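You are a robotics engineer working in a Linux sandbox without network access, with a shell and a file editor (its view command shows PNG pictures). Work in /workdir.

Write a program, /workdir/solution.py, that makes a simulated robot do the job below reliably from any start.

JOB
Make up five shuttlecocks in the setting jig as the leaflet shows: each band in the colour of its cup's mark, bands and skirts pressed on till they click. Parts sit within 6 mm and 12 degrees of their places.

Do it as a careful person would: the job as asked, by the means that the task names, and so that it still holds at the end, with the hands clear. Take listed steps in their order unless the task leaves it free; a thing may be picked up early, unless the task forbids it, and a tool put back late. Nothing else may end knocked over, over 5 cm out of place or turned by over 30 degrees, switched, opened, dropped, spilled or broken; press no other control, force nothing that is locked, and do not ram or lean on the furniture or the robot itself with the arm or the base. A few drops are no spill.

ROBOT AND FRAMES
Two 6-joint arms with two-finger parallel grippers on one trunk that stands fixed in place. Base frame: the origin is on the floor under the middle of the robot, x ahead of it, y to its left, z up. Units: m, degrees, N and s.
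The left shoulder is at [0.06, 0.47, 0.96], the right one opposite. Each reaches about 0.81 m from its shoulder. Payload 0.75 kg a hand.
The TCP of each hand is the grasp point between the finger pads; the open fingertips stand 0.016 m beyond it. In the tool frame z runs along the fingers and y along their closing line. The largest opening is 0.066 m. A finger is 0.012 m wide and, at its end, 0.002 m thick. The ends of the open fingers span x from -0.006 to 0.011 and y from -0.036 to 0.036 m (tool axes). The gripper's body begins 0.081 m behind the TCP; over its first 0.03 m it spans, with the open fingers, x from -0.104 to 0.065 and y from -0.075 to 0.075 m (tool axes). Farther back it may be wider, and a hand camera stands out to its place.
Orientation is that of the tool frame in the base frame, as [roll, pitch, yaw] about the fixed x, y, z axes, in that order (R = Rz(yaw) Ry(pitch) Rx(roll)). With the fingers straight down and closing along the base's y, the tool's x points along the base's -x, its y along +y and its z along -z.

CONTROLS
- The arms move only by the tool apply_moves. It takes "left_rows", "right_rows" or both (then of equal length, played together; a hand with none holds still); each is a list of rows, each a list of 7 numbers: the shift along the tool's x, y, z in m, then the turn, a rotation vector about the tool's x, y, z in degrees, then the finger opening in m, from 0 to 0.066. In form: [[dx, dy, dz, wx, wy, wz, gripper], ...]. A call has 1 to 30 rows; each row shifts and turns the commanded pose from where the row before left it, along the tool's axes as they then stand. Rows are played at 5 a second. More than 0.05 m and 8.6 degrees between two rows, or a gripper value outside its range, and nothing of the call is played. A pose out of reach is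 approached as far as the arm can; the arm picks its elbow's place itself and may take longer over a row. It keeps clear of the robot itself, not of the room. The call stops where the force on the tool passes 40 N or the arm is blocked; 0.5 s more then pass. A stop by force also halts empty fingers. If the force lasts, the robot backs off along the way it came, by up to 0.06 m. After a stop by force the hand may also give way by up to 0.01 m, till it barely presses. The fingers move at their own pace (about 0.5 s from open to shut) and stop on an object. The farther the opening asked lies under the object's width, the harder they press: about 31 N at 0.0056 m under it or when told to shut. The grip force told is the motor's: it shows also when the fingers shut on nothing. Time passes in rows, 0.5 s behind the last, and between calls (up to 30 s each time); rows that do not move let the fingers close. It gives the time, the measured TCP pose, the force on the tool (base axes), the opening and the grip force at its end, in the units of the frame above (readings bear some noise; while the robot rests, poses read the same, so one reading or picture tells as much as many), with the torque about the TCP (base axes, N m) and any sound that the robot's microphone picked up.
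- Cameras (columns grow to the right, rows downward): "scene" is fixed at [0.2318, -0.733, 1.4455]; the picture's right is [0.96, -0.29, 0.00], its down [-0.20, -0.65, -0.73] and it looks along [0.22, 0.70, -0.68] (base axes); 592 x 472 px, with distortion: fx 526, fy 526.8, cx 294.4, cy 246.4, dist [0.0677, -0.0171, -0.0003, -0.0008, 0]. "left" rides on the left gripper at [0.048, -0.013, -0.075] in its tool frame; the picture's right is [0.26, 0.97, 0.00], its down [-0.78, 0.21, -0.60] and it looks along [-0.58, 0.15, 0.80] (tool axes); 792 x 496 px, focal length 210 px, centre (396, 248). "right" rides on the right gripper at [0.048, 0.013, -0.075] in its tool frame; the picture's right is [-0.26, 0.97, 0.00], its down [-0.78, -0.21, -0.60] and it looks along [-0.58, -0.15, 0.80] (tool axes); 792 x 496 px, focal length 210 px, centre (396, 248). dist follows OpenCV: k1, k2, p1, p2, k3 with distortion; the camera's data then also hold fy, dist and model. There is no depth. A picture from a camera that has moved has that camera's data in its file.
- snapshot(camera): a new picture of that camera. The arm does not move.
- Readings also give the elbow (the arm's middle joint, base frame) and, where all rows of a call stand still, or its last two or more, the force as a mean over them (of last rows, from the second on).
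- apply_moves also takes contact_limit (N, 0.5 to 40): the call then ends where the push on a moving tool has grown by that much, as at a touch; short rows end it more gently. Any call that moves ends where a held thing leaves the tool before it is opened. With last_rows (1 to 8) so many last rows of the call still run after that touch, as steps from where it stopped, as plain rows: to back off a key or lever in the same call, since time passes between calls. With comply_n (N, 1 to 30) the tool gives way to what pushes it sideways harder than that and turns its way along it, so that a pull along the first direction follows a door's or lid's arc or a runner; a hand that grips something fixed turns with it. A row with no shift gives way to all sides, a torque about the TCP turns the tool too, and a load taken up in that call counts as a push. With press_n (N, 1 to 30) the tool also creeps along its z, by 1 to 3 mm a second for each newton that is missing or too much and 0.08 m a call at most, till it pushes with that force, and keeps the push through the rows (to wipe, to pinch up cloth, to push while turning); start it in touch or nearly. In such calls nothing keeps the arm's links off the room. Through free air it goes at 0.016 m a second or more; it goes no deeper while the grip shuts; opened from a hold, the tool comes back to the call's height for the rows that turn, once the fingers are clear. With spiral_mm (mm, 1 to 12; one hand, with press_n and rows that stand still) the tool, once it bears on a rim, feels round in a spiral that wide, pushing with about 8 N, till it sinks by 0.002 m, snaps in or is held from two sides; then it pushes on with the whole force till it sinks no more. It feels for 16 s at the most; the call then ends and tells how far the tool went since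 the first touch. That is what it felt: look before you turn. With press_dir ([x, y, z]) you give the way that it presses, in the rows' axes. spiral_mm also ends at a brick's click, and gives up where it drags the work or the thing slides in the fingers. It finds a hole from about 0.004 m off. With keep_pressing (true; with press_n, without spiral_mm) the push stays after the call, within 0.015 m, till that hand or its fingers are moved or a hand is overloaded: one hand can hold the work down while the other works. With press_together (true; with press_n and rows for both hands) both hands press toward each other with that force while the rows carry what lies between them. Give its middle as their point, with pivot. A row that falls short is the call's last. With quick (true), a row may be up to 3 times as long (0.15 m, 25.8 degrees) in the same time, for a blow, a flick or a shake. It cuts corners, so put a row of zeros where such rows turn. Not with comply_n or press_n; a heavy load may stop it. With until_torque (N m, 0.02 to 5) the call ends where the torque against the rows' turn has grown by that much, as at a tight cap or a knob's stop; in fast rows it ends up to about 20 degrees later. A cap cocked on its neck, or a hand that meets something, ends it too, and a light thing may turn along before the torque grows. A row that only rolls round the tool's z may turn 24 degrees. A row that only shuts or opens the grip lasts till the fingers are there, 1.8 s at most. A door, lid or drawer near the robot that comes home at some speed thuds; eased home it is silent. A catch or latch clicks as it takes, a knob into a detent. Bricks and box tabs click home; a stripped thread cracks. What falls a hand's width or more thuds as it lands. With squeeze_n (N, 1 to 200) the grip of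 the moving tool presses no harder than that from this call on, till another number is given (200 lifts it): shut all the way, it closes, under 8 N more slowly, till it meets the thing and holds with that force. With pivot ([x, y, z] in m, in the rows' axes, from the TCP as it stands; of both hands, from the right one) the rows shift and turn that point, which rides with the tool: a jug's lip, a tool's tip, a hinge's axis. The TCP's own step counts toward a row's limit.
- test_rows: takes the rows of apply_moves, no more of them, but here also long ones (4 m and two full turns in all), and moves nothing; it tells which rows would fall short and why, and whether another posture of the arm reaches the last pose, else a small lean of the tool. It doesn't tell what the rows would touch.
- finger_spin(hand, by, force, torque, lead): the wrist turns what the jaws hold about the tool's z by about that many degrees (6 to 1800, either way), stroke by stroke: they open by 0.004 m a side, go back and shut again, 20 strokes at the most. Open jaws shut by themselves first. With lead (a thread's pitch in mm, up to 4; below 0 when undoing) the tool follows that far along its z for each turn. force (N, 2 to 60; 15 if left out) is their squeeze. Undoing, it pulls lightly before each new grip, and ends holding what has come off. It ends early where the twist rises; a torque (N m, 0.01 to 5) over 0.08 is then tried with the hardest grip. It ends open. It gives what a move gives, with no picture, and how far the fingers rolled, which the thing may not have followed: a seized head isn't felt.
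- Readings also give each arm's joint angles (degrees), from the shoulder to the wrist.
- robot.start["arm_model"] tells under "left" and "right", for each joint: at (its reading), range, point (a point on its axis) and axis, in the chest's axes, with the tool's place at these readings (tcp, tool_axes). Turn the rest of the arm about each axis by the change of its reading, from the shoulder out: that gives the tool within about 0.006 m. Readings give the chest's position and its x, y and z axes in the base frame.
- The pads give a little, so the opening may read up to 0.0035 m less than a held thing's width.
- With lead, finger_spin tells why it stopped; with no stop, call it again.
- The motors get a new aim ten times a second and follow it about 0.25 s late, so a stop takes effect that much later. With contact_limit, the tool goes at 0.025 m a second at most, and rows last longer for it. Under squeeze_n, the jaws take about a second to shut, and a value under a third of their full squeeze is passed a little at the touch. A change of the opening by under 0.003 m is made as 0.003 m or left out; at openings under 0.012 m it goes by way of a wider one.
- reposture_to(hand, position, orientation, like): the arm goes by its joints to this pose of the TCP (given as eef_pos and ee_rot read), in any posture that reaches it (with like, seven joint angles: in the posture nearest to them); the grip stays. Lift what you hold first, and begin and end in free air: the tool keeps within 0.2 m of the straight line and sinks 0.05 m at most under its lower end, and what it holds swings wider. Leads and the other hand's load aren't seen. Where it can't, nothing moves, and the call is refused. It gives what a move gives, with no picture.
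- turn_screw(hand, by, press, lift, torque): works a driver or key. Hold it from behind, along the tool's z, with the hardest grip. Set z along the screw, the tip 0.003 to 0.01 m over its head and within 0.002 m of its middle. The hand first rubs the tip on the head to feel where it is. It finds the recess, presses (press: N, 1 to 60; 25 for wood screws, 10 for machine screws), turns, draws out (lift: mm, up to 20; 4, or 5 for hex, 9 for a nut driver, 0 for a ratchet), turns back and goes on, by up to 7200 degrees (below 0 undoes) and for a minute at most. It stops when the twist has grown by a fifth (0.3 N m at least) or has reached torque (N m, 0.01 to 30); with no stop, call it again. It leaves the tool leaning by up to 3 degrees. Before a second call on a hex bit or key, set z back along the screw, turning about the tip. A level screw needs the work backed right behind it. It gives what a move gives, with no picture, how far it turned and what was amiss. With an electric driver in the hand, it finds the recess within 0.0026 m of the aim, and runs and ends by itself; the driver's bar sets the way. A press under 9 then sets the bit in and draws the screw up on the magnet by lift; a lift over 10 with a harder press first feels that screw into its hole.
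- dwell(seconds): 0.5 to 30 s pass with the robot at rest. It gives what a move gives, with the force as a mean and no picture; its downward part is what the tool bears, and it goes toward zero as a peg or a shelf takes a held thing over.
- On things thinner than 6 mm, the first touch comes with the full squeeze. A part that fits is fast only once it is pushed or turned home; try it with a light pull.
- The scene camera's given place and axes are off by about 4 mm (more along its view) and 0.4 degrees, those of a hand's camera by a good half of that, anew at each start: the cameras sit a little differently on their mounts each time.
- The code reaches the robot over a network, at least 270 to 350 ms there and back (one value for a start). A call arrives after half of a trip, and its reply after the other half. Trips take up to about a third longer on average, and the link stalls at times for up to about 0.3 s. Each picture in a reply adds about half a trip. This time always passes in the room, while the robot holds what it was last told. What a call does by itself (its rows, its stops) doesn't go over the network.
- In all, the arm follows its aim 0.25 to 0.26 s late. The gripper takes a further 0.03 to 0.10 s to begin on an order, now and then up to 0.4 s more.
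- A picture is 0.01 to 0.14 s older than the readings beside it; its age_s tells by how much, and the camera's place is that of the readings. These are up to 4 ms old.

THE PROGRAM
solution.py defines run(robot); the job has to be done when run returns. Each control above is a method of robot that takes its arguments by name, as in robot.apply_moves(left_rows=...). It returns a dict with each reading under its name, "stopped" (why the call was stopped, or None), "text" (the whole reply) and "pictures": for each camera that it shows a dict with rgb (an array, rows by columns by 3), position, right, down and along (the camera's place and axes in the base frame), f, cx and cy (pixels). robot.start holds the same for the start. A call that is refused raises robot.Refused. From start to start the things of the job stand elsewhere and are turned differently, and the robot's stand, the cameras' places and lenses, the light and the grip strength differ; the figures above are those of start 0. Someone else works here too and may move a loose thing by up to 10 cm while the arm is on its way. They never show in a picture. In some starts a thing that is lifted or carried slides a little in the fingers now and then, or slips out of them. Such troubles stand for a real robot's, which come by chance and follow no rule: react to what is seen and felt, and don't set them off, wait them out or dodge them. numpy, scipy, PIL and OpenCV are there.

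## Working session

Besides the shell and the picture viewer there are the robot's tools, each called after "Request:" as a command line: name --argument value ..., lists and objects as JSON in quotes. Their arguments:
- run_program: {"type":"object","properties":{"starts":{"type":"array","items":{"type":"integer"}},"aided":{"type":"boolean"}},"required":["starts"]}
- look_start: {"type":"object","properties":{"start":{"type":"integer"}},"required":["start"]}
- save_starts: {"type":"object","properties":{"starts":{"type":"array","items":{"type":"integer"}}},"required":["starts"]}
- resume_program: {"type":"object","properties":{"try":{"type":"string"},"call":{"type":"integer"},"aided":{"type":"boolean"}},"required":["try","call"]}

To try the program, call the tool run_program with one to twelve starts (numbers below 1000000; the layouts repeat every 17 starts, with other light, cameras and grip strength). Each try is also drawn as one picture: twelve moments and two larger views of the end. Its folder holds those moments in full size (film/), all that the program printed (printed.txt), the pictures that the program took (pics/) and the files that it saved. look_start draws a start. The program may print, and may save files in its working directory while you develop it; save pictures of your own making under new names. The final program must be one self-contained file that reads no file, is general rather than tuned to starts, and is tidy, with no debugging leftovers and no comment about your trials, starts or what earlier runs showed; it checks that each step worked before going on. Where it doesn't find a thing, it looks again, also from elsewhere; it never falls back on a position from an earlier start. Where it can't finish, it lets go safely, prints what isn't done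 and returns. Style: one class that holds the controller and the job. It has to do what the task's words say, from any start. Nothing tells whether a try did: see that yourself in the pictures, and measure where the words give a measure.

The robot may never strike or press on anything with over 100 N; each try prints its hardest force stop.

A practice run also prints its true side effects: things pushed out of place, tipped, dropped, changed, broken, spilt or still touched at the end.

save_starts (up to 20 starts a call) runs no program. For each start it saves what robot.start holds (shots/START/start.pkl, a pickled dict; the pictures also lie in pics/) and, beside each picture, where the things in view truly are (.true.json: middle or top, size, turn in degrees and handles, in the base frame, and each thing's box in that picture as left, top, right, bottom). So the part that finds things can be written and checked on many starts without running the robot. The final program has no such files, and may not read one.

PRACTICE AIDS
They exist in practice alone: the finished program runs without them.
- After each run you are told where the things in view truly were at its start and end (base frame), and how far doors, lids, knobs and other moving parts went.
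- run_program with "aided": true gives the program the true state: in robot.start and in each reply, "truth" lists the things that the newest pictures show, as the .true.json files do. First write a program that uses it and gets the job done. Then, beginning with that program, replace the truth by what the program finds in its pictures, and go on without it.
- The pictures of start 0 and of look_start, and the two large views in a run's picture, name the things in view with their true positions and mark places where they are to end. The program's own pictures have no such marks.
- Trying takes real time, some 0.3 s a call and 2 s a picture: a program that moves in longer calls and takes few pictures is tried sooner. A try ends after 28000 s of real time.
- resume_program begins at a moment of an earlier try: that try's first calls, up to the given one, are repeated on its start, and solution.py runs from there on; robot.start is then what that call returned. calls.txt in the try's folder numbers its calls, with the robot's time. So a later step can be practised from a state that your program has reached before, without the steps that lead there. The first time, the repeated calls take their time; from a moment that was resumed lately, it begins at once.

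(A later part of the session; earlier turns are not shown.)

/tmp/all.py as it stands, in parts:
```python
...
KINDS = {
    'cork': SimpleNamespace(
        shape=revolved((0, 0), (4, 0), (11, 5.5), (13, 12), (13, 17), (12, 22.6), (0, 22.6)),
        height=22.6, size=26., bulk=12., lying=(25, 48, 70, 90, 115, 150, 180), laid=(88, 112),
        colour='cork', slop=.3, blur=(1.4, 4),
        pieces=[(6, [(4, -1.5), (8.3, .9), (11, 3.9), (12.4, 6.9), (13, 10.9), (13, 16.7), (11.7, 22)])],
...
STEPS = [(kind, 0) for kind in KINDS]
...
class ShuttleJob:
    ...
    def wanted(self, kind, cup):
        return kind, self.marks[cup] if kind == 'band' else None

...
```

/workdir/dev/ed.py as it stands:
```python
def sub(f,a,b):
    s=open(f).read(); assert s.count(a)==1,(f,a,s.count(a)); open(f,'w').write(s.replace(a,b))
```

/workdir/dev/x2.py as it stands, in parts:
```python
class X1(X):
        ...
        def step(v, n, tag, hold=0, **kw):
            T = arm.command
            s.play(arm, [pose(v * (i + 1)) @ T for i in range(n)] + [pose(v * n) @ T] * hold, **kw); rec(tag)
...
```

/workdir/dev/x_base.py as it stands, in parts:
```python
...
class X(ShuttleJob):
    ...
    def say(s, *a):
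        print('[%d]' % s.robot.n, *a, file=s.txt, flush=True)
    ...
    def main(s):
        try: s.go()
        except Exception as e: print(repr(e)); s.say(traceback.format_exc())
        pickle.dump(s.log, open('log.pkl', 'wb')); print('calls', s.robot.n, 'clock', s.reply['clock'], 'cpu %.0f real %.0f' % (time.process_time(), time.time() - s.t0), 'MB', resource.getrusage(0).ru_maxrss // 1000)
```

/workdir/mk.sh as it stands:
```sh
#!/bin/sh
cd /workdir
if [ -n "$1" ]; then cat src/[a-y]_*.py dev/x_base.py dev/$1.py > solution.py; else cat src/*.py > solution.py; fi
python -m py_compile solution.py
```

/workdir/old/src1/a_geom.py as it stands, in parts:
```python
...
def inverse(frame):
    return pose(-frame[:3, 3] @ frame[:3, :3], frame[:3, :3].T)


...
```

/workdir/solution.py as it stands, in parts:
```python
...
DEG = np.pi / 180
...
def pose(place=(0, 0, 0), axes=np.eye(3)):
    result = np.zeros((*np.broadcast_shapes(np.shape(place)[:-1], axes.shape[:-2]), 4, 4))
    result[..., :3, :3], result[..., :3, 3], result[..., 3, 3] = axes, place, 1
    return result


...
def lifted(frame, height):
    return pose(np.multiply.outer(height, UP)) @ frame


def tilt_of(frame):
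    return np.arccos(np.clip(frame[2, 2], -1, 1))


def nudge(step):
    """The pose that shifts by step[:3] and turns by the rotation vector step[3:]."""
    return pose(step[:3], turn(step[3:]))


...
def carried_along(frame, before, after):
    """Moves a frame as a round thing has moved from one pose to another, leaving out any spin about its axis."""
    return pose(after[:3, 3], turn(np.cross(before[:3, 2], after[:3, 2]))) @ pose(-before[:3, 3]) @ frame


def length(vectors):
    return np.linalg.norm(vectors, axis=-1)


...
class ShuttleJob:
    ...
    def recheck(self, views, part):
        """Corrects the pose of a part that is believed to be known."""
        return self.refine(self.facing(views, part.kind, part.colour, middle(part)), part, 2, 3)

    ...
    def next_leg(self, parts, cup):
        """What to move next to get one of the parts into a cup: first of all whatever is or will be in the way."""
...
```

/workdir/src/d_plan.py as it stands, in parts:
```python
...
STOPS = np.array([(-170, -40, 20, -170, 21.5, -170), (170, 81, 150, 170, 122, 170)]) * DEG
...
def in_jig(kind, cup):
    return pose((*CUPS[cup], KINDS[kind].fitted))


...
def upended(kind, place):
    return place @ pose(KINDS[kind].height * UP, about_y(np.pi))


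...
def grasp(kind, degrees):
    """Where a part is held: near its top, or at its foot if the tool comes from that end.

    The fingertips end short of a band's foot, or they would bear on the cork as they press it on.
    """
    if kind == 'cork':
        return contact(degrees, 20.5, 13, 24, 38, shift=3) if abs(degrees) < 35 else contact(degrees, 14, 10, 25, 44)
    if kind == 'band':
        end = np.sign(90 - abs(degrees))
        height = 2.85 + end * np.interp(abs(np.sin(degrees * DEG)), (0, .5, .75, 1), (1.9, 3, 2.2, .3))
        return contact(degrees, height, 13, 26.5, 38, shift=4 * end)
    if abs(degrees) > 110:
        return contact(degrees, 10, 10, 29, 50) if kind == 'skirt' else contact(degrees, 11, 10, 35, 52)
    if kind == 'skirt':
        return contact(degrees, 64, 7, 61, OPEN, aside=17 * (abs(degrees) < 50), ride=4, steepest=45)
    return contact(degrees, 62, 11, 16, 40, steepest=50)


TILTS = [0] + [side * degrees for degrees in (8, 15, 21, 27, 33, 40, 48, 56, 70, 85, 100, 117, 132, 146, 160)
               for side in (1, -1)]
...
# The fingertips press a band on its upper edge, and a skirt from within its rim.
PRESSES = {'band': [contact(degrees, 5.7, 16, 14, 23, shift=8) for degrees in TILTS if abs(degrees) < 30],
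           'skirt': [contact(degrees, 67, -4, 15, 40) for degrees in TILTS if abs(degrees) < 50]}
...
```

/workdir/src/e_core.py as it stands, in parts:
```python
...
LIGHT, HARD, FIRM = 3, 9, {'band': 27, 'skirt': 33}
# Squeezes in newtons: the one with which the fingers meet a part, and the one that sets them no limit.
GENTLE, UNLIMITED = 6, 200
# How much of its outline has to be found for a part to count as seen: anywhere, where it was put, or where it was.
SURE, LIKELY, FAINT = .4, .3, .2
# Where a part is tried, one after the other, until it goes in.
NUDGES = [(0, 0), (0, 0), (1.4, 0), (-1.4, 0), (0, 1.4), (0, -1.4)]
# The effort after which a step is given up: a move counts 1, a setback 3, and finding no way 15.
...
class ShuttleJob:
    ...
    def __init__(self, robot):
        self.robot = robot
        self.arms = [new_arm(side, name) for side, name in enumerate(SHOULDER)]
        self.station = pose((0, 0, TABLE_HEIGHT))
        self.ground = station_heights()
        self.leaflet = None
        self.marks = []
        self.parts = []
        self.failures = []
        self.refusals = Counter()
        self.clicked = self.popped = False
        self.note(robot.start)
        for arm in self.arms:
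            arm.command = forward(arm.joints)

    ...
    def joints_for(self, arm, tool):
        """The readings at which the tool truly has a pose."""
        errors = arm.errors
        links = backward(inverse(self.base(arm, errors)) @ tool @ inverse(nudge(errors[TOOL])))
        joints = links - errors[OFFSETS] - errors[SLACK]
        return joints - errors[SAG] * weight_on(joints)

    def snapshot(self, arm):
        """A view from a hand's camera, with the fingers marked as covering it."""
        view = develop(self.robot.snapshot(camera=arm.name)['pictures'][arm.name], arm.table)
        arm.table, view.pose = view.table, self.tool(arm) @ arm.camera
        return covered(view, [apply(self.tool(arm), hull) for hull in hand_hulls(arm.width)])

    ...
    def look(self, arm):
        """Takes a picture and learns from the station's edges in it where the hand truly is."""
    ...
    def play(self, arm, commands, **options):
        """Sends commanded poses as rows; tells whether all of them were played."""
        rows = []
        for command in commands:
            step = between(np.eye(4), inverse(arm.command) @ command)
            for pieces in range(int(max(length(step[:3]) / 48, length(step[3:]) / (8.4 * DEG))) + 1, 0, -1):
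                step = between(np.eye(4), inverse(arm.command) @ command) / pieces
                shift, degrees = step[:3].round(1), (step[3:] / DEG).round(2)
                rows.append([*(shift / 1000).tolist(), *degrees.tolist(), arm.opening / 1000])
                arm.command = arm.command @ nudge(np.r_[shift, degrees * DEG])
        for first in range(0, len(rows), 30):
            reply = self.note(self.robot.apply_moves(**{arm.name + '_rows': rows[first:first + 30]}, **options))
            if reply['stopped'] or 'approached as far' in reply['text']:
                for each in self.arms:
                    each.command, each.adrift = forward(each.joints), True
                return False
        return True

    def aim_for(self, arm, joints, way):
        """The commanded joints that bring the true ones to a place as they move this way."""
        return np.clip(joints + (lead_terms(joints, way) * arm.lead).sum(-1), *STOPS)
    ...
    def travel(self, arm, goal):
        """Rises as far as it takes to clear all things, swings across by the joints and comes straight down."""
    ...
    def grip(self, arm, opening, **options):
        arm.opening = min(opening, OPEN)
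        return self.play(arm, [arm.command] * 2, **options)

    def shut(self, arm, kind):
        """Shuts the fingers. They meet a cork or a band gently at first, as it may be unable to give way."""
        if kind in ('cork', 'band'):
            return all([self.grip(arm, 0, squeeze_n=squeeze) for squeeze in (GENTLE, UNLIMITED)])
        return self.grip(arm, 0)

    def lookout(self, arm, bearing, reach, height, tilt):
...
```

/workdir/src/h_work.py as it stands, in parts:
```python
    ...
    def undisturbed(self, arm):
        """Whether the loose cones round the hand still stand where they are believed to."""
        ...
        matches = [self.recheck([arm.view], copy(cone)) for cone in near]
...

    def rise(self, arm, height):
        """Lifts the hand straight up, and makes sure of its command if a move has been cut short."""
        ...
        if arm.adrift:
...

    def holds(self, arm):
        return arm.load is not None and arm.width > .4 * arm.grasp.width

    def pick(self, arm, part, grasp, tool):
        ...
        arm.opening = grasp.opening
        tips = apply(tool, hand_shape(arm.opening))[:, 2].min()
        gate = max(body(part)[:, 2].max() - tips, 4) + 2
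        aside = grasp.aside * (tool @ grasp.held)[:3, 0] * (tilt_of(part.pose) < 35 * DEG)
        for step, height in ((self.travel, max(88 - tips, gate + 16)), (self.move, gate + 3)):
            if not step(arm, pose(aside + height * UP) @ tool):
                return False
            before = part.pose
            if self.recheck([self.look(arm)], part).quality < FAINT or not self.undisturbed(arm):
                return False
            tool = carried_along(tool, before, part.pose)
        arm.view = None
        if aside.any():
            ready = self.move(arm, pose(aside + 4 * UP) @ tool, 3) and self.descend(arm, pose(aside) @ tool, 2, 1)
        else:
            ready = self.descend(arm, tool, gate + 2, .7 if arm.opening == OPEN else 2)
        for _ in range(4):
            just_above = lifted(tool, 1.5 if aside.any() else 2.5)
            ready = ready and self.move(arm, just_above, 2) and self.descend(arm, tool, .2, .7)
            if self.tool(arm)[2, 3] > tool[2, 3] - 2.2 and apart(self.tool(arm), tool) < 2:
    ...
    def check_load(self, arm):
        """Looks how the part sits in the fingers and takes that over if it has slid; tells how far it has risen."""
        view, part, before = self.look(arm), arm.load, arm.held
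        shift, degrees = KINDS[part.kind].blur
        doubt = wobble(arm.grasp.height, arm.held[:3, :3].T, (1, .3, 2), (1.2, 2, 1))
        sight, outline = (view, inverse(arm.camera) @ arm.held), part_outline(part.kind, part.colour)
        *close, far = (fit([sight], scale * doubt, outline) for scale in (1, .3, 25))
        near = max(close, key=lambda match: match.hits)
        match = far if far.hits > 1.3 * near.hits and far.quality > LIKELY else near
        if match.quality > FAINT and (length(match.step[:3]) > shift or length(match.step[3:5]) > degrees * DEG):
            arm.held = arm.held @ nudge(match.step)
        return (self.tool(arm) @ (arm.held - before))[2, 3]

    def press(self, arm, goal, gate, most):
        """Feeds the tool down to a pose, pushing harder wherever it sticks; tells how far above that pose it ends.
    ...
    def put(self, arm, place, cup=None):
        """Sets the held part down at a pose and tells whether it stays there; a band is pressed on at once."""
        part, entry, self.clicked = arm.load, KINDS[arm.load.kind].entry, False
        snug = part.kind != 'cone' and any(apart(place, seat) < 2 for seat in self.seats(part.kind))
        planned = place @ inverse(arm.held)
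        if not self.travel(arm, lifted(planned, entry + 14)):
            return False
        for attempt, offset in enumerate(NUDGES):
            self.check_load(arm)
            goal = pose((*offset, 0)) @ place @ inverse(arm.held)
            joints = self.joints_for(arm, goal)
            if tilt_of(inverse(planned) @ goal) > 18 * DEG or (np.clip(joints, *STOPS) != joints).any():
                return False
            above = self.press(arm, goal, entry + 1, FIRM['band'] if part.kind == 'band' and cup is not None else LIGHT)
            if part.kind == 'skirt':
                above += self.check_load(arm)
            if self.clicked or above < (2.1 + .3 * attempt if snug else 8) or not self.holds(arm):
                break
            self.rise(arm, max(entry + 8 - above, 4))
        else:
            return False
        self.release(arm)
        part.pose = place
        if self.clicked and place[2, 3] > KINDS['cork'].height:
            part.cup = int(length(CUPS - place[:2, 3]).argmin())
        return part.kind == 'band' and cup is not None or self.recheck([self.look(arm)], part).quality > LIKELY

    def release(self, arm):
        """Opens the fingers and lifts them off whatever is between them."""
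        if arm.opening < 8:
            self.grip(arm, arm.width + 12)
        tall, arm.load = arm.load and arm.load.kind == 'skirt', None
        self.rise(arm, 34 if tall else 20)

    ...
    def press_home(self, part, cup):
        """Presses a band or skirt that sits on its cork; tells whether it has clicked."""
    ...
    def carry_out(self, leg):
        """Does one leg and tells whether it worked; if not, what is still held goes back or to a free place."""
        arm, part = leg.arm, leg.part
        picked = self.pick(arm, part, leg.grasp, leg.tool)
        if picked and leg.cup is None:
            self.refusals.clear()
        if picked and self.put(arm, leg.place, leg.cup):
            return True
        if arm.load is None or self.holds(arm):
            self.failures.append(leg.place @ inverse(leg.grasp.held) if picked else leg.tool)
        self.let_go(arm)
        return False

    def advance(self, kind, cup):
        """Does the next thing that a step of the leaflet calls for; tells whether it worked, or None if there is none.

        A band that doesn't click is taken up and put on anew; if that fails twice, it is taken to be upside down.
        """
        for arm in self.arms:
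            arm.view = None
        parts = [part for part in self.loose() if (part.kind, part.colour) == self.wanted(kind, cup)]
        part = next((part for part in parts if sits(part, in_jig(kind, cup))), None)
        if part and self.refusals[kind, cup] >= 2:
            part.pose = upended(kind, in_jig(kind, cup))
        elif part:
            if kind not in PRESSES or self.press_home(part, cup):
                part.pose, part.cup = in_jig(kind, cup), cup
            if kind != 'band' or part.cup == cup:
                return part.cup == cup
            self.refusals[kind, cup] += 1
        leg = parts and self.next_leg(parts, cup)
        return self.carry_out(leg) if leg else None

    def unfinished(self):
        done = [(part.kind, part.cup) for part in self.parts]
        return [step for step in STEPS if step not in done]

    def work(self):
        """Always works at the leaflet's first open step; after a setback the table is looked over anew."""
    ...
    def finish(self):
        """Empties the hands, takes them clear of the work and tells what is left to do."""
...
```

```bash
cd /workdir/dev; cat > b5.py <<'EOF'
import re,glob,sys,numpy as np,pickle
np.set_printoptions(suppress=True,precision=1,linewidth=200)
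def vec(s): return np.array([float(x) for x in s.split()])
R=[]
for f in sorted(glob.glob('/workdir/runs/0[234]*/log.txt')):
    run=f.split('/')[3]
    if run[:3]<'021': continue
    kind=None
    for l in open(f):
        l=re.sub(r'\s+',' ',l).replace('[ ','[').replace(' ]',']')
        m=re.match(r'\[(\d+)\] (.*)',l)
        if not m: continue
        n,t=m.groups()
        if t.startswith('PICK ') and 'FAILED' not in t:
            arm,kind=t.split()[1:3];p=vec(re.search(r'\[(.*?)\]/',t).group(1))
            h=dict(run=run[:3]+run[9:],arm=arm[0],g=int(re.search(r'grasp (-?\d+)',t).group(1)),z0=p[2],P=[],k=0,p=p)
        elif kind!='band': continue
        elif t.startswith('grip') and t.split()[2]=='0': h['w0']=float(t.split()[4]);h['zg']=vec(re.search(r'at \[(.*?)\]',t).group(1))[2]-h['z0']
        elif t.startswith('PUT') and ' q ' in t: h['cup']=t.split()[1];h['q']=vec(re.search(r' q \[(.*?)\]',t).group(1))
        elif t.startswith('LOAD'):
            a=re.findall(r'\[(.*?)\]',t);h['L']=np.r_[vec(a[0]),vec(a[1])];h['P']=[];h['slid']='SLID' in t
            tt=re.findall(r'true \[(.*?)\]/(\d+)',t);h['T']=np.r_[vec(tt[-1][0]),int(tt[-1][1])] if tt else None
        elif t.startswith('push') and ' w ' in t: a=re.findall(r'\[(.*?)\]',t);h['P'].append(np.r_[float(t.split()[1]),float(t.split()[3]),vec(a[0])])
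        elif t.startswith('PRESS') and 'TIPS' not in t and h.get('cup','None')!='None':
            R.append(dict(h,n=int(n),above=float(re.search(r'above (\S+)',t).group(1)),push=float(re.search(r'push (\S+)',t).group(1)),click='True' in t,P=np.array(h['P'])));h['k']+=1
for r in R:
    r['miss']=r['above']>3.5
    if r.get('T') is not None:
        a=np.radians(r['q'][0]);c,s=np.cos(a),np.sin(a);r['Tr']=np.r_[c*r['T'][0]+s*r['T'][1],-s*r['T'][0]+c*r['T'][1],r['T'][2:]]
pickle.dump(R,open('/tmp/b5.pkl','wb'))
if __name__=='__main__':
  for g in sorted({r['g'] for r in R}):
    print('g',g,*['%s %d/%d'%(name,sum(r['miss'] for r in x),len(x)) for name,x in (('old',[r for r in R if r['g']==g and r['k']==0 and r['run'][:3]<'036']),('new',[r for r in R if r['g']==g and r['k']==0 and r['run'][:3]>='036']))])
  for r in R:
    if r['run'][:3]==sys.argv[1] and r['miss'] and 'Tr' in r: print(r['run'],r['n'],r['arm'],r['g'],r['cup'],'k',r['k'],'z0 %d'%r['z0'],'true',r['Tr'],'L',r['L'],'ab',r['above'],'err',r['P'][-3:,2:4].mean(0),'S'*r['slid'])
EOF
python b5.py 036
```

```text
g 0 old 0/77 new 0/0
g 8 old 2/45 new 0/0
g 15 old 1/39 new 0/0
g 21 old 6/65 new 2/13
g 27 old 7/69 new 5/26
g 33 old 2/21 new 2/21
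036217 256 l 27 0 k 0 z0 16 true [1.3 0.4 0.  0. ] L [ 0.6 -0.1 -1.   0.3 -0.5] ab 5.2 err [-0.4 -0.1] 
036224 382 l 27 2 k 0 z0 0 true [ 1.  -0.4 -0.7  0. ] L [ 0.1 -0.2 -0.5  0.4 -2.4] ab 5.2 err [0.3 0. ] 
036224 396 l 27 2 k 1 z0 0 true [ 1.1  0.8 -0.6  1. ] L [ 0.6 -0.1 -0.9 -0.2 -1.9] ab 5.8 err [1.1 2.1] 
036228 326 l 21 1 k 0 z0 16 true [0.6 0.5 0.5 0. ] L [-0.2 -0.   0.1  0.1 -1. ] ab 6.0 err [ 0.8 -0.5] 
036228 335 l 21 1 k 1 z0 16 true [ 1.3 -0.1  0.3  1. ] L [ 0.4 -0.  -0.4  0.4 -1.7] ab 5.5 err [0.4 0.2] 
036228 344 l 21 1 k 2 z0 16 true [ 1.4  0.6 -0.   1. ] L [ 0.5 -0.  -0.4  0.2 -0.8] ab 5.8 err [0.6 0.3] 
036234 261 l 27 0 k 0 z0 16 true [ 0.5  0.6 -0.1  0. ] L [ 0.5 -0.1 -1.5  0.2 -2.1] ab 5.1 err [-0.3  4.2] 
036234 387 l 27 2 k 0 z0 0 true [2.3 0.3 0.4 0. ] L [ 0.1 -0.1  0.7 -0.2 -1.1] ab 5.5 err [0.6 0.1] 
036234 395 l 27 2 k 1 z0 0 true [1.7 0.9 0.7 1. ] L [ 0.4 -0.1  0.5 -0.6 -1.6] ab 5.1 err [ 0.7 -0.4] 
036234 406 l 27 2 k 2 z0 0 true [ 1.4 -0.   0.6  1. ] L [ 0.4 -0.1  0.4 -0.5 -0.6] ab 5.0 err [ 1.  -0.2] 
036234 550 r 27 3 k 0 z0 0 true [4.9 0.6 0.5 1. ] L [ 1.6  0.4  1.5 -0.1 -0.7] ab 4.4 err [ 0.7 -0.1] 
036237 376 l 21 2 k 0 z0 0 true [ 1.  -0.1  0.4  1. ] L [-0.3 -0.1 -0.  -0.8 -1.3] ab 5.4 err [0.4 0.2] 
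```

```bash
cd /workdir/dev; cat > b6.py <<'EOF'
import pickle,numpy as np
np.set_printoptions(suppress=True,precision=1,linewidth=200)
R=[r for r in pickle.load(open('/tmp/b5.pkl','rb')) if r['g']<60]
T=[r for r in R if 'Tr' in r and abs(r['Tr'][:3]).max()<4]
def show(name,x):
    if x: a=np.array([np.r_[r['Tr'][:3],r['L'][[0,2,4]]] for r in x]);print(name.ljust(14),len(x),'true',a.mean(0)[:3],'sd',a.std(0)[:3],'L',a.mean(0)[3:],'miss',sum(r['miss'] for r in x))
for g in (0,8,15,21,27,33):
  for arm in 'lr':
    show('g%d %s'%(g,arm),[r for r in T if r['g']==g and r['arm']==arm])
for z in (0,16,25): show('z%d'%z,[r for r in T if r['z0']==z])
for a,b in ((0,40),(40,55),(55,70),(70,150)): show('elbow<%d'%b,[r for r in T if a<=r['q'][2]<b])
a=np.array([(r['Tr'][0],r['L'][0]+np.radians(r['L'][4])*4) for r in T if abs(r['q'][5])<50 and not r['slid']]);print('corr',np.corrcoef(a.T)[0,1].round(2),np.polyfit(a[:,1],a[:,0],1).round(2))
for lo,hi in ((-9,-1),(-1,0),(0,.5),(.5,1),(1,1.5),(1.5,9)):
    x=[r for r in T if lo<=r['Tr'][0]<hi];print('true<%.1f %d/%d'%(hi,sum(r['miss'] for r in x),len(x)),end=' | ')
print()
for lo,hi in ((-9,-1),(-1,-.5),(-.5,0),(0,.5),(.5,1),(1,9)):
    x=[r for r in R if lo<=r['L'][0]<hi and abs(r['q'][5])<50 and r['k']==0 and not r['slid']];print('Lx<%.1f %d/%d'%(hi,sum(r['miss'] for r in x),len(x)),end=' | ')
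print()
for r in R:
    if r['miss'] and r['run'] in('036237','035198','035210'): print(r['run'],r['n'],r['arm'],r['g'],r['cup'],r['q'][[0,5]],'k',r['k'],'z0 %d'%r['z0'],'L',r['L'],'ab',r['above'],'err',r['P'][-3:,2:4].mean(0),'S'*r['slid'])
EOF
python b6.py
```

```text
g0 l           5 true [ 0.2 -0.3  0. ] sd [0.2 0.3 0.9] L [ 0.  -1.1  1.6] miss 0
g0 r           17 true [0.2 0.1 0.2] sd [0.5 0.3 0.9] L [-0.  -1.9  3.9] miss 0
g8 l           10 true [ 1.7 -0.4 -0.4] sd [1.1 0.4 0.7] L [0.7 0.3 0.5] miss 5
g8 r           15 true [ 0.3 -0.1 -0.2] sd [0.6 0.3 0.4] L [-0.1 -0.3 -1. ] miss 0
g15 l          7 true [-0.1  0.4 -0.3] sd [0.6 0.5 0.5] L [-0.3 -0.3 -1.1] miss 0
g15 r          4 true [0.5 0.2 0.9] sd [0.6 0.3 0.4] L [-0.1  0.1 -2.4] miss 0
g21 l          26 true [0.5 0.2 0.1] sd [0.6 0.6 0.4] L [ 0.  -0.5 -1.7] miss 6
g21 r          9 true [0.6 0.  0.1] sd [0.4 0.4 0.4] L [ 0.2 -0.1 -1.8] miss 0
g27 l          33 true [0.7 0.5 0.2] sd [0.7 0.7 0.8] L [ 0.2 -0.3 -1.5] miss 10
g27 r          10 true [0.7 0.1 0.2] sd [0.7 0.3 0.5] L [ 0.5 -0.8 -2.4] miss 0
g33 l          2 true [0.7 0.4 0.6] sd [0.2 0.6 0. ] L [-0.5  0.4 -2.1] miss 0
g33 r          6 true [0.4 0.3 0. ] sd [0.5 0.5 1.1] L [ 0.5 -0.1 -0. ] miss 1
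z0             49 true [0.6 0.1 0. ] sd [0.7 0.4 0.7] L [-0.  -0.6 -0.6] miss 8
z16            70 true [0.4 0.3 0. ] sd [0.6 0.7 0.4] L [ 0.1 -0.8 -0.7] miss 9
z25            8 true [0.3 0.2 1.5] sd [0.6 0.2 0.5] L [-0.2  0.8 -1.3] miss 0
elbow<40       48 true [ 0.4  0.2 -0.1] sd [0.6 0.6 0.5] L [ 0.1 -0.5 -1.5] miss 2
elbow<55       65 true [0.8 0.2 0.2] sd [0.8 0.7 0.9] L [ 0.3 -0.3 -0.6] miss 15
elbow<70       16 true [0.6 0.  0.1] sd [0.6 0.3 0.4] L [ 0.1 -0.8 -0.1] miss 3
elbow<150      15 true [0.4 0.2 0.1] sd [0.7 0.4 0.4] L [-0.1 -1.2  1.3] miss 2
corr 0.65 [0.8 0.6]
true<-1.0 0/1 | true<0.0 0/30 | true<0.5 3/45 | true<1.0 5/32 | true<1.5 8/25 | true<9.0 6/11 | 
Lx<-1.0 0/4 | Lx<-0.5 1/41 | Lx<0.0 5/103 | Lx<0.5 6/90 | Lx<1.0 5/34 | Lx<9.0 3/18 | 
035198 405 l 27 1 [-46. -85.] k 0 z0 16 L [ 0.9 -0.3  1.6 -0.9 -0.9] ab 5.9 err [ 0.1 -0.1] 
035198 415 l 27 1 [-46. -85.] k 1 z0 16 L [ 1.4 -0.2  1.3 -1.2 -2.1] ab 5.6 err [-0.3  0.4] 
035198 430 l 27 1 [-46. -85.] k 2 z0 16 L [ 1.1 -0.3  1.5 -1.2  0.1] ab 5.7 err [0.2 0.3] 
035198 441 l 27 1 [-46. -85.] k 3 z0 16 L [ 1.3 -0.3  1.4 -0.9  0.6] ab 5.2 err [0.2 0.3] 
035198 454 l 27 1 [-46. -85.] k 4 z0 16 L [ 1.3 -0.2  1.3 -0.8  3.4] ab 5.1 err [0.1 0.2] 
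035198 464 l 27 1 [-46. -85.] k 5 z0 16 L [ 1.2 -0.2  1.3 -0.5  3.8] ab 5.1 err [-0.2  1. ] 
035210 131 l 15 0 [-42.  -7.] k 0 z0 0 L [ 0.7 -0.2  0.1 -0.1 -0.8] ab 6.2 err [-0.1 -0.1] 
035210 141 l 15 0 [-42.  -7.] k 1 z0 0 L [ 0.4 -0.1  0.7 -0.2  0.3] ab 6.3 err [ 0.3 -0. ] 
035210 152 l 15 0 [-42.  -7.] k 2 z0 0 L [ 0.2 -0.2  0.9 -0.4  0.4] ab 6.2 err [-0.2  0.6] 
036237 376 l 21 2 [-39.  -2.] k 0 z0 0 L [-0.3 -0.1 -0.  -0.8 -1.3] ab 5.4 err [0.4 0.2] 
036237 671 r 33 3 [ 40. -33.] k 0 z0 0 L [ 0.8  0.2 -0.8  0.3 -0.5] ab 4.2 err [0.2 0.3] 
036237 679 r 33 3 [ 40. -33.] k 1 z0 0 L [ 1.8  0.2 -1.1  0.5  2.5] ab 4.3 err [-0.2  0.1] 
036237 694 r 33 3 [ 40. -33.] k 2 z0 0 L [ 1.8  0.1 -1.2  0.7  3. ] ab 4.9 err [-0.3  0.2] 
036237 710 r 33 3 [ 40. -33.] k 3 z0 0 L [ 1.2  0.2 -0.8  0.5  4.1] ab 4.2 err [ 0.5 -1.2] 
036237 719 r 33 3 [ 40. -33.] k 4 z0 0 L [ 1.   0.1 -3.6  0.9 -2.1] ab 4.0 err [ 0.8 -0.3] S
036237 731 r 33 3 [ 40. -33.] k 5 z0 0 L [ 1.3 -0.3 -1.  -0.3  5.8] ab 4.5 err [1.5 0.7] 
036237 805 r 33 3 [46. 29.] k 0 z0 0 L [ 1.9  0.2 -0.4  0.1 -1.5] ab 6.2 err [ 0.3 -0. ] 
036237 819 r 33 3 [46. 29.] k 1 z0 0 L [ 2.   0.1 -0.5  0.  -1.4] ab 6.0 err [-0.4 -0.5] 
036237 828 r 33 3 [46. 29.] k 2 z0 0 L [ 1.5  0.2 -0.2 -0.2 -0.3] ab 6.0 err [ 0.4 -0.4] 
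036237 838 r 33 3 [46. 29.] k 3 z0 0 L [ 1.2  0.2 -0.1 -0.2  0.4] ab 5.8 err [ 0.9 -0.1] 
036237 846 r 33 3 [46. 29.] k 4 z0 0 L [ 1.9  0.1 -0.4 -0.2 -0.4] ab 5.5 err [ 0.6 -0.2] 
036237 858 r 33 3 [46. 29.] k 5 z0 0 L [ 1.8  0.2 -0.4 -0.6  0.3] ab 5.3 err [0.8 0.6] 
```

```bash
cd /workdir/dev; sed -e "s/kind!='band'/kind!='cork'/; s/b5.pkl/b5c.pkl/; s/r\['above'\]>3.5/r['above']>2.8/" b5.py > b5c.py; python b5c.py xxx; cat > b7.py <<'EOF'
import pickle,numpy as np
np.set_printoptions(suppress=True,precision=2,linewidth=200)
for f in ('b5','b5c'):
    R=[r for r in pickle.load(open('/tmp/%s.pkl'%f,'rb')) if r['g']<35]
    T=[r for r in R if 'Tr' in r and abs(r['Tr'][:3]).max()<5 and abs(r['q'][5])<50 and not r['slid']]
    y=np.array([r['Tr'][0] for r in T]);print(f,len(T),'mean %.2f sd %.2f'%(y.mean(),y.std()),'lateral %.2f sd %.2f'%(np.mean([r['Tr'][1] for r in T]),np.std([r['Tr'][1] for r in T])))
    for name,g in (('x',lambda r:[r['L'][0]]),('foot',lambda r:[r['L'][0]-np.radians(r['L'][4])*(4.5 if f=='b5' else 20.5)]),('x z ry',lambda r:r['L'][[0,2,4]]),('x g',lambda r:[r['L'][0],r['g']/30])):
        A=np.array([np.r_[1,g(r)] for r in T]);c=np.linalg.lstsq(A,y,rcond=None)[0];print('  ',name,c,'res %.2f'%(y-A@c).std())
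    T=[r for r in R if 'Tr' in r and abs(r['Tr'][:3]).max()<5]
    for lo,hi in ((-9,-1),(-1,-.5),(-.5,0),(0,.5),(.5,1),(1,1.5),(1.5,9)):
        x=[r for r in T if lo<=r['Tr'][0]<hi];print('true<%.1f %d/%d'%(hi,sum(r['miss'] for r in x),len(x)),end=' | ')
    print();x=[r for r in T if abs(r['q'][5])>50 and not r['slid']];print('spun',len(x),np.mean([r['Tr'][:2] for r in x],0))
    x=[r for r in T if r['slid']];print('slid',len(x),np.mean([r['Tr'][:2] for r in x],0),np.std([r['Tr'][:2] for r in x],0))
EOF
python b7.py
```

```text
g 0 old 1/88 new 0/0
g 8 old 2/99 new 0/14
g 15 old 1/43 new 0/2
g 21 old 2/47 new 0/10
g 27 old 4/22 new 0/6
g 33 old 8/46 new 2/8
b5 114 mean 0.70 sd 0.87 lateral 0.05 sd 0.41
   x [0.57 0.99] res 0.63
   foot [0.54 0.93] res 0.65
   x z ry [0.84 0.93 0.45 0.08] res 0.50
   x g [0.47 0.98 0.2 ] res 0.62
true<-1.0 0/1 | true<-0.5 0/6 | true<0.0 0/24 | true<0.5 3/45 | true<1.0 5/32 | true<1.5 8/25 | true<9.0 7/12 | 
spun 30 [0.21 0.7 ]
slid 1 [0.17 0.51] [0. 0.]
b5c 175 mean 0.24 sd 0.59 lateral 0.05 sd 0.38
   x [0.26 0.79] res 0.42
   foot [0.31 0.86] res 0.37
   x z ry [ 0.43  0.92  0.32 -0.21] res 0.33
   x g [0.09 0.78 0.45] res 0.39
true<-1.0 1/3 | true<-0.5 2/12 | true<0.0 1/54 | true<0.5 0/83 | true<1.0 1/35 | true<1.5 4/20 | true<9.0 0/6 | 
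spun 4 [0.12 0.01]
slid 34 [0.33 0.05] [0.55 0.36]
```

```bash
cd /workdir/dev; for k in skirt cone; do sed -e "s/kind!='band'/kind!='$k'/; s/b5.pkl/b5$k.pkl/; s/r\['above'\]>3.5/r['above']>3.6/" b5.py > /tmp/b5x.py; python /tmp/b5x.py xxx | tr '\n' ' '; echo; done; cat > b8.py <<'EOF'
import pickle,numpy as np
np.set_printoptions(suppress=True,precision=2,linewidth=200)
for f,h in (('b5skirt',64),('b5cone',62)):
    R=[r for r in pickle.load(open('/tmp/%s.pkl'%f,'rb')) if r['g']<50]
    T=[r for r in R if 'Tr' in r and abs(r['Tr'][:3]).max()<6 and abs(r['q'][5])<50 and r['Tr'][3]<6]
    y=np.array([r['Tr'][0] for r in T]);print(f,len(T),'mean %.2f sd %.2f'%(y.mean(),y.std()),'lateral %.2f sd %.2f'%(np.mean([r['Tr'][1] for r in T]),np.std([r['Tr'][1] for r in T])))
    for lo,hi in ((-9,-1),(-1,-.5),(-.5,0),(0,.5),(.5,1),(1,1.5),(1.5,9)):
        x=[r for r in T if lo<=r['Tr'][0]<hi];print('true<%.1f %d/%d'%(hi,sum(r['miss'] for r in x),len(x)),end=' | ')
    print();print('by attempt',[(k,sum(r['miss'] for r in R if r['k']==k),sum(r['k']==k for r in R)) for k in range(6)])
    T=[r for r in T if not r['slid']];y=np.array([r['Tr'][0] for r in T])
    A=np.array([(1,r['L'][0]-np.radians(r['L'][4])*(h-34)) for r in T]);c=np.linalg.lstsq(A,y,rcond=None)[0];print('  ',len(T),c,'sd %.2f res %.2f'%(y.std(),(y-A@c).std()))
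EOF
python b8.py
```

```text
g 0 old 1/54 new 0/0 g 8 old 4/63 new 0/0 g 15 old 0/23 new 0/0 g 21 old 5/51 new 0/0 g 27 old 0/10 new 0/0 g 33 old 0/30 new 0/0 g 40 old 1/34 new 0/0 g 48 old 0/6 new 0/0 g 56 old 0/1 new 0/0 
g 0 old 0/35 new 0/0 g 8 old 1/44 new 0/0 g 15 old 0/52 new 0/0 g 21 old 0/39 new 0/0 g 27 old 0/35 new 0/0 g 33 old 1/32 new 0/0 g 40 old 0/2 new 0/0 g 48 old 0/15 new 0/0 
b5skirt 79 mean 0.14 sd 0.87 lateral 0.22 sd 0.54
true<-1.0 0/5 | true<-0.5 0/9 | true<0.0 0/13 | true<0.5 1/25 | true<1.0 3/20 | true<1.5 2/3 | true<9.0 3/4 | 
by attempt [(0, 11, 271), (1, 3, 18), (2, 1, 5), (3, 1, 3), (4, 1, 2), (5, 1, 2)]
   7 [ 1.41 -3.5 ] sd 0.71 res 0.65
b5cone 105 mean 0.94 sd 0.69 lateral 0.00 sd 0.38
true<-1.0 0/0 | true<-0.5 2/2 | true<0.0 1/3 | true<0.5 1/18 | true<1.0 2/39 | true<1.5 1/29 | true<9.0 0/14 | 
by attempt [(0, 2, 254), (1, 1, 2), (2, 1, 1), (3, 1, 1), (4, 1, 1), (5, 1, 1)]
   104 [0.93 0.82] sd 0.62 res 0.35
```

```bash
cd /workdir/dev; cat > /tmp/e.py <<'EOF'
from ed import sub
D,E,H='../src/d_plan.py','../src/e_core.py','../src/h_work.py'
sub(D,"(1.9, 3, 2.2, .3))","(1.1, 1.75, 1.5, .3))")
sub(D,"The fingertips end short of a band's foot, or they would bear on the cork as they press it on.","The fingertips end just short of a band's foot: lower they would bear on the cork, higher they would lose the band.")
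sub(D,"shift=8) for degrees in TILTS if abs(degrees) < 30]","shift=8) for degrees in TILTS if abs(degrees) < 45]")
sub(E,"""GENTLE, UNLIMITED = 6, 200
""","""GENTLE, UNLIMITED = 6, 200
# How far under a part's width the fingers are sent for a full squeeze, and how far a band sinks as it clicks.
BITE, CLICK = 7, 1.5
""")
sub(E,"""# Where a part is tried, one after the other, until it goes in.
NUDGES = [(0, 0), (0, 0), (1.4, 0), (-1.4, 0), (0, 1.4), (0, -1.4)]""","""# Where a part is tried, one after the other, until it goes in: along the finger pads and across them.
NUDGES = [(-.5, 0), (-1, 0), (-2.2, 0), (.8, 0), (-.5, 1.4), (-.5, -1.4)]""")
sub(E,'''        """Shuts the fingers. They meet a cork or a band gently at first, as it may be unable to give way."""
        if kind in ('cork', 'band'):
            return all([self.grip(arm, 0, squeeze_n=squeeze) for squeeze in (GENTLE, UNLIMITED)])
        return self.grip(arm, 0)
''','''        """Shuts the fingers on a part.

        They would strike hard on a cork or a band that can't give way. So they meet these gently, and are then sent no
        farther than it takes to squeeze, which keeps them from snapping shut if the part slips out.
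        """
        if kind not in ('cork', 'band'):
            return self.grip(arm, 0)
        met = self.grip(arm, 0, squeeze_n=GENTLE)
        return self.grip(arm, max(arm.width - BITE, 0), squeeze_n=UNLIMITED) and met
''')
sub(E,'''    def snapshot(self, arm):''','''    def reaches(self, arm, tool):
        joints = self.joints_for(arm, tool)
        return (np.clip(joints, *STOPS) == joints).all()

    def snapshot(self, arm):''')
sub(H,"arm.width > .4 * arm.grasp.width","arm.width > max(arm.opening + 2, .4 * arm.grasp.width)")
sub(H,"""            if self.recheck([self.look(arm)], part).quality < FAINT or not self.undisturbed(arm):
                return False
            tool = carried_along(tool, before, part.pose)
""","""            match = self.recheck([self.look(arm)], part)
            tool = carried_along(tool, before, part.pose)
            if not (match.quality > FAINT and self.reaches(arm, tool) and self.undisturbed(arm)):
                return False
""")
sub(H,'''        """Looks how the part sits in the fingers and takes that over if it has slid; tells how far it has risen."""
''','''        """Looks how the part sits in the fingers and tells how far it has risen.

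        Its place along the pads shows well; the rest is taken over only if it has clearly slid.
        """
''')
sub(H,"""        if match.quality > FAINT and (length(match.step[:3]) > shift or length(match.step[3:5]) > degrees * DEG):
            arm.held = arm.held @ nudge(match.step)
""","""        slid = length(match.step[:3]) > shift or length(match.step[3:5]) > degrees * DEG
        if match.quality > FAINT:
            arm.held = arm.held @ (nudge(match.step) if slid else pose((match.step[0], 0, 0)))
""")
sub(H,"""        if not self.travel(arm, lifted(planned, entry + 14)):""","""        if not (self.travel(arm, lifted(planned, entry + 14)) and self.holds(arm)):""")
sub(H,"""            goal = pose((*offset, 0)) @ place @ inverse(arm.held)
            joints = self.joints_for(arm, goal)
            if tilt_of(inverse(planned) @ goal) > 18 * DEG or (np.clip(joints, *STOPS) != joints).any():
                return False
            above = self.press(arm, goal, entry + 1, FIRM['band'] if part.kind == 'band' and cup is not None else LIGHT)
""","""            goal = place @ pose((*offset, 0)) @ inverse(arm.held)
            if tilt_of(inverse(planned) @ goal) > 18 * DEG or not self.reaches(arm, goal):
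                return False
            above = self.press(arm, goal, entry + 1, FIRM['band'] if firmly else LIGHT)
""")
sub(H,"""        planned = place @ inverse(arm.held)
""","""        planned, firmly = place @ inverse(arm.held), part.kind == 'band' and cup is not None
""")
sub(H,"""            return False
        self.release(arm)
        part.pose = place
""","""            return False
        certain = firmly and (self.clicked or self.holds(arm))
        self.release(arm)
        part.pose = place
""")
sub(H,"return part.kind == 'band' and cup is not None or self.recheck","return certain or self.recheck")
sub(H,"        if arm.opening < 8:","        if arm.opening < max(arm.width - 2, 8):")
sub(H,"if that fails twice, it is taken to be upside down.","if it still doesn't, it is taken to be upside down.")
sub(H,"""        if part and self.refusals[kind, cup] >= 2:
            part.pose = upended(kind, in_jig(kind, cup))
        elif part:
            if kind not in PRESSES or self.press_home(part, cup):
                part.pose, part.cup = in_jig(kind, cup), cup
            if kind != 'band' or part.cup == cup:
                return part.cup == cup
            self.refusals[kind, cup] += 1
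        leg = parts and self.next_leg(parts, cup)
""","""        if part:
            if kind not in PRESSES or self.press_home(part, cup):
                part.pose, part.cup = in_jig(kind, cup), cup
            if kind != 'band' or part.cup == cup:
                return part.cup == cup
            if self.refused == cup:
                part.pose = upended(kind, in_jig(kind, cup))
            self.refused = cup
        leg = parts and self.next_leg(parts, cup)
        if leg and leg.part is part:
            leg.tool = lifted(leg.tool, CLICK)
""")
sub(H,"self.refusals.clear()","self.refused = None")
sub(E,"self.refusals = Counter()","self.refused = None")
EOF
PYTHONPATH=. python /tmp/e.py; cd ..; ./mk.sh; awk 'length>120' solution.py; sed -n '/    def put/,/    def let_go/p' src/h_work.py
```

```text
    def put(self, arm, place, cup=None):
        """Sets the held part down at a pose and tells whether it stays there; a band is pressed on at once."""
        part, entry, self.clicked = arm.load, KINDS[arm.load.kind].entry, False
        snug = part.kind != 'cone' and any(apart(place, seat) < 2 for seat in self.seats(part.kind))
        planned, firmly = place @ inverse(arm.held), part.kind == 'band' and cup is not None
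        if not (self.travel(arm, lifted(planned, entry + 14)) and self.holds(arm)):
            return False
        for attempt, offset in enumerate(NUDGES):
            self.check_load(arm)
            goal = place @ pose((*offset, 0)) @ inverse(arm.held)
            if tilt_of(inverse(planned) @ goal) > 18 * DEG or not self.reaches(arm, goal):
                return False
            above = self.press(arm, goal, entry + 1, FIRM['band'] if firmly else LIGHT)
            if part.kind == 'skirt':
                above += self.check_load(arm)
            if self.clicked or above < (2.1 + .3 * attempt if snug else 8) or not self.holds(arm):
                break
            self.rise(arm, max(entry + 8 - above, 4))
        else:
            return False
        certain = firmly and (self.clicked or self.holds(arm))
        self.release(arm)
        part.pose = place
        if self.clicked and place[2, 3] > KINDS['cork'].height:
            part.cup = int(length(CUPS - place[:2, 3]).argmin())
        return certain or self.recheck([self.look(arm)], part).quality > LIKELY

    def release(self, arm):
        """Opens the fingers and lifts them off whatever is between them."""
        if arm.opening < max(arm.width - 2, 8):
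            self.grip(arm, arm.width + 12)
        tall, arm.load = arm.load and arm.load.kind == 'skirt', None
        self.rise(arm, 34 if tall else 20)

    def let_go(self, arm):
```

```bash
cd /workdir/dev; cat > x14.py <<'EOF'
STEPS[:] = [(kind, cup) for kind in ('cork', 'band') for cup in (0, 1, 2, 3, 4)]
ALL = list(PRESSES['band'])
class X1(X):
    def missing(s):
        needed = Counter(s.wanted(kind, cup) for kind in KINDS for cup in range(5))
        return needed - Counter((part.kind, part.colour) for part in s.parts)
    def pick(s, arm, part, grasp, tool):
        return super().pick(arm, part, grasp, lifted(tool, 2.2) if s.unfinished() == [('band', 4)] else tool)
    def put(s, arm, place, cup=None):
        if s.unfinished() == [('band', 4)] and cup == 4:
            s.travel(arm, lifted(place @ inverse(arm.held), 20)); s.check_load(arm)
            for off in ((3, 0, 0), (0, 3, 0), (-4, 0, 0), (5, 2, 0)):
                if s.holds(arm): s.press(arm, place @ pose(off) @ inverse(arm.held), 14, 12); s.rise(arm, 10)
            s.say('NOTE abuse', s.holds(arm)); s.release(arm); raise RuntimeError('end')
        FIRM['band'] = 3 if cup in (1, 2, 3) and s.refused != cup else 27
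        r = super().put(arm, place, cup); FIRM['band'] = 27; return r
    def press_home(s, part, cup):
        if cup == 1 and s.refused != cup: return False
        PRESSES['band'] = ALL[-2:] if cup == 2 else ALL[-4:] if cup == 3 else ALL
        return super().press_home(part, cup)
    def go(s):
        try: s.work()
        finally: s.finish()
def run(robot): X1(robot).main()
EOF
cd ..; ./mk.sh x14
```

```text
(no output)
```

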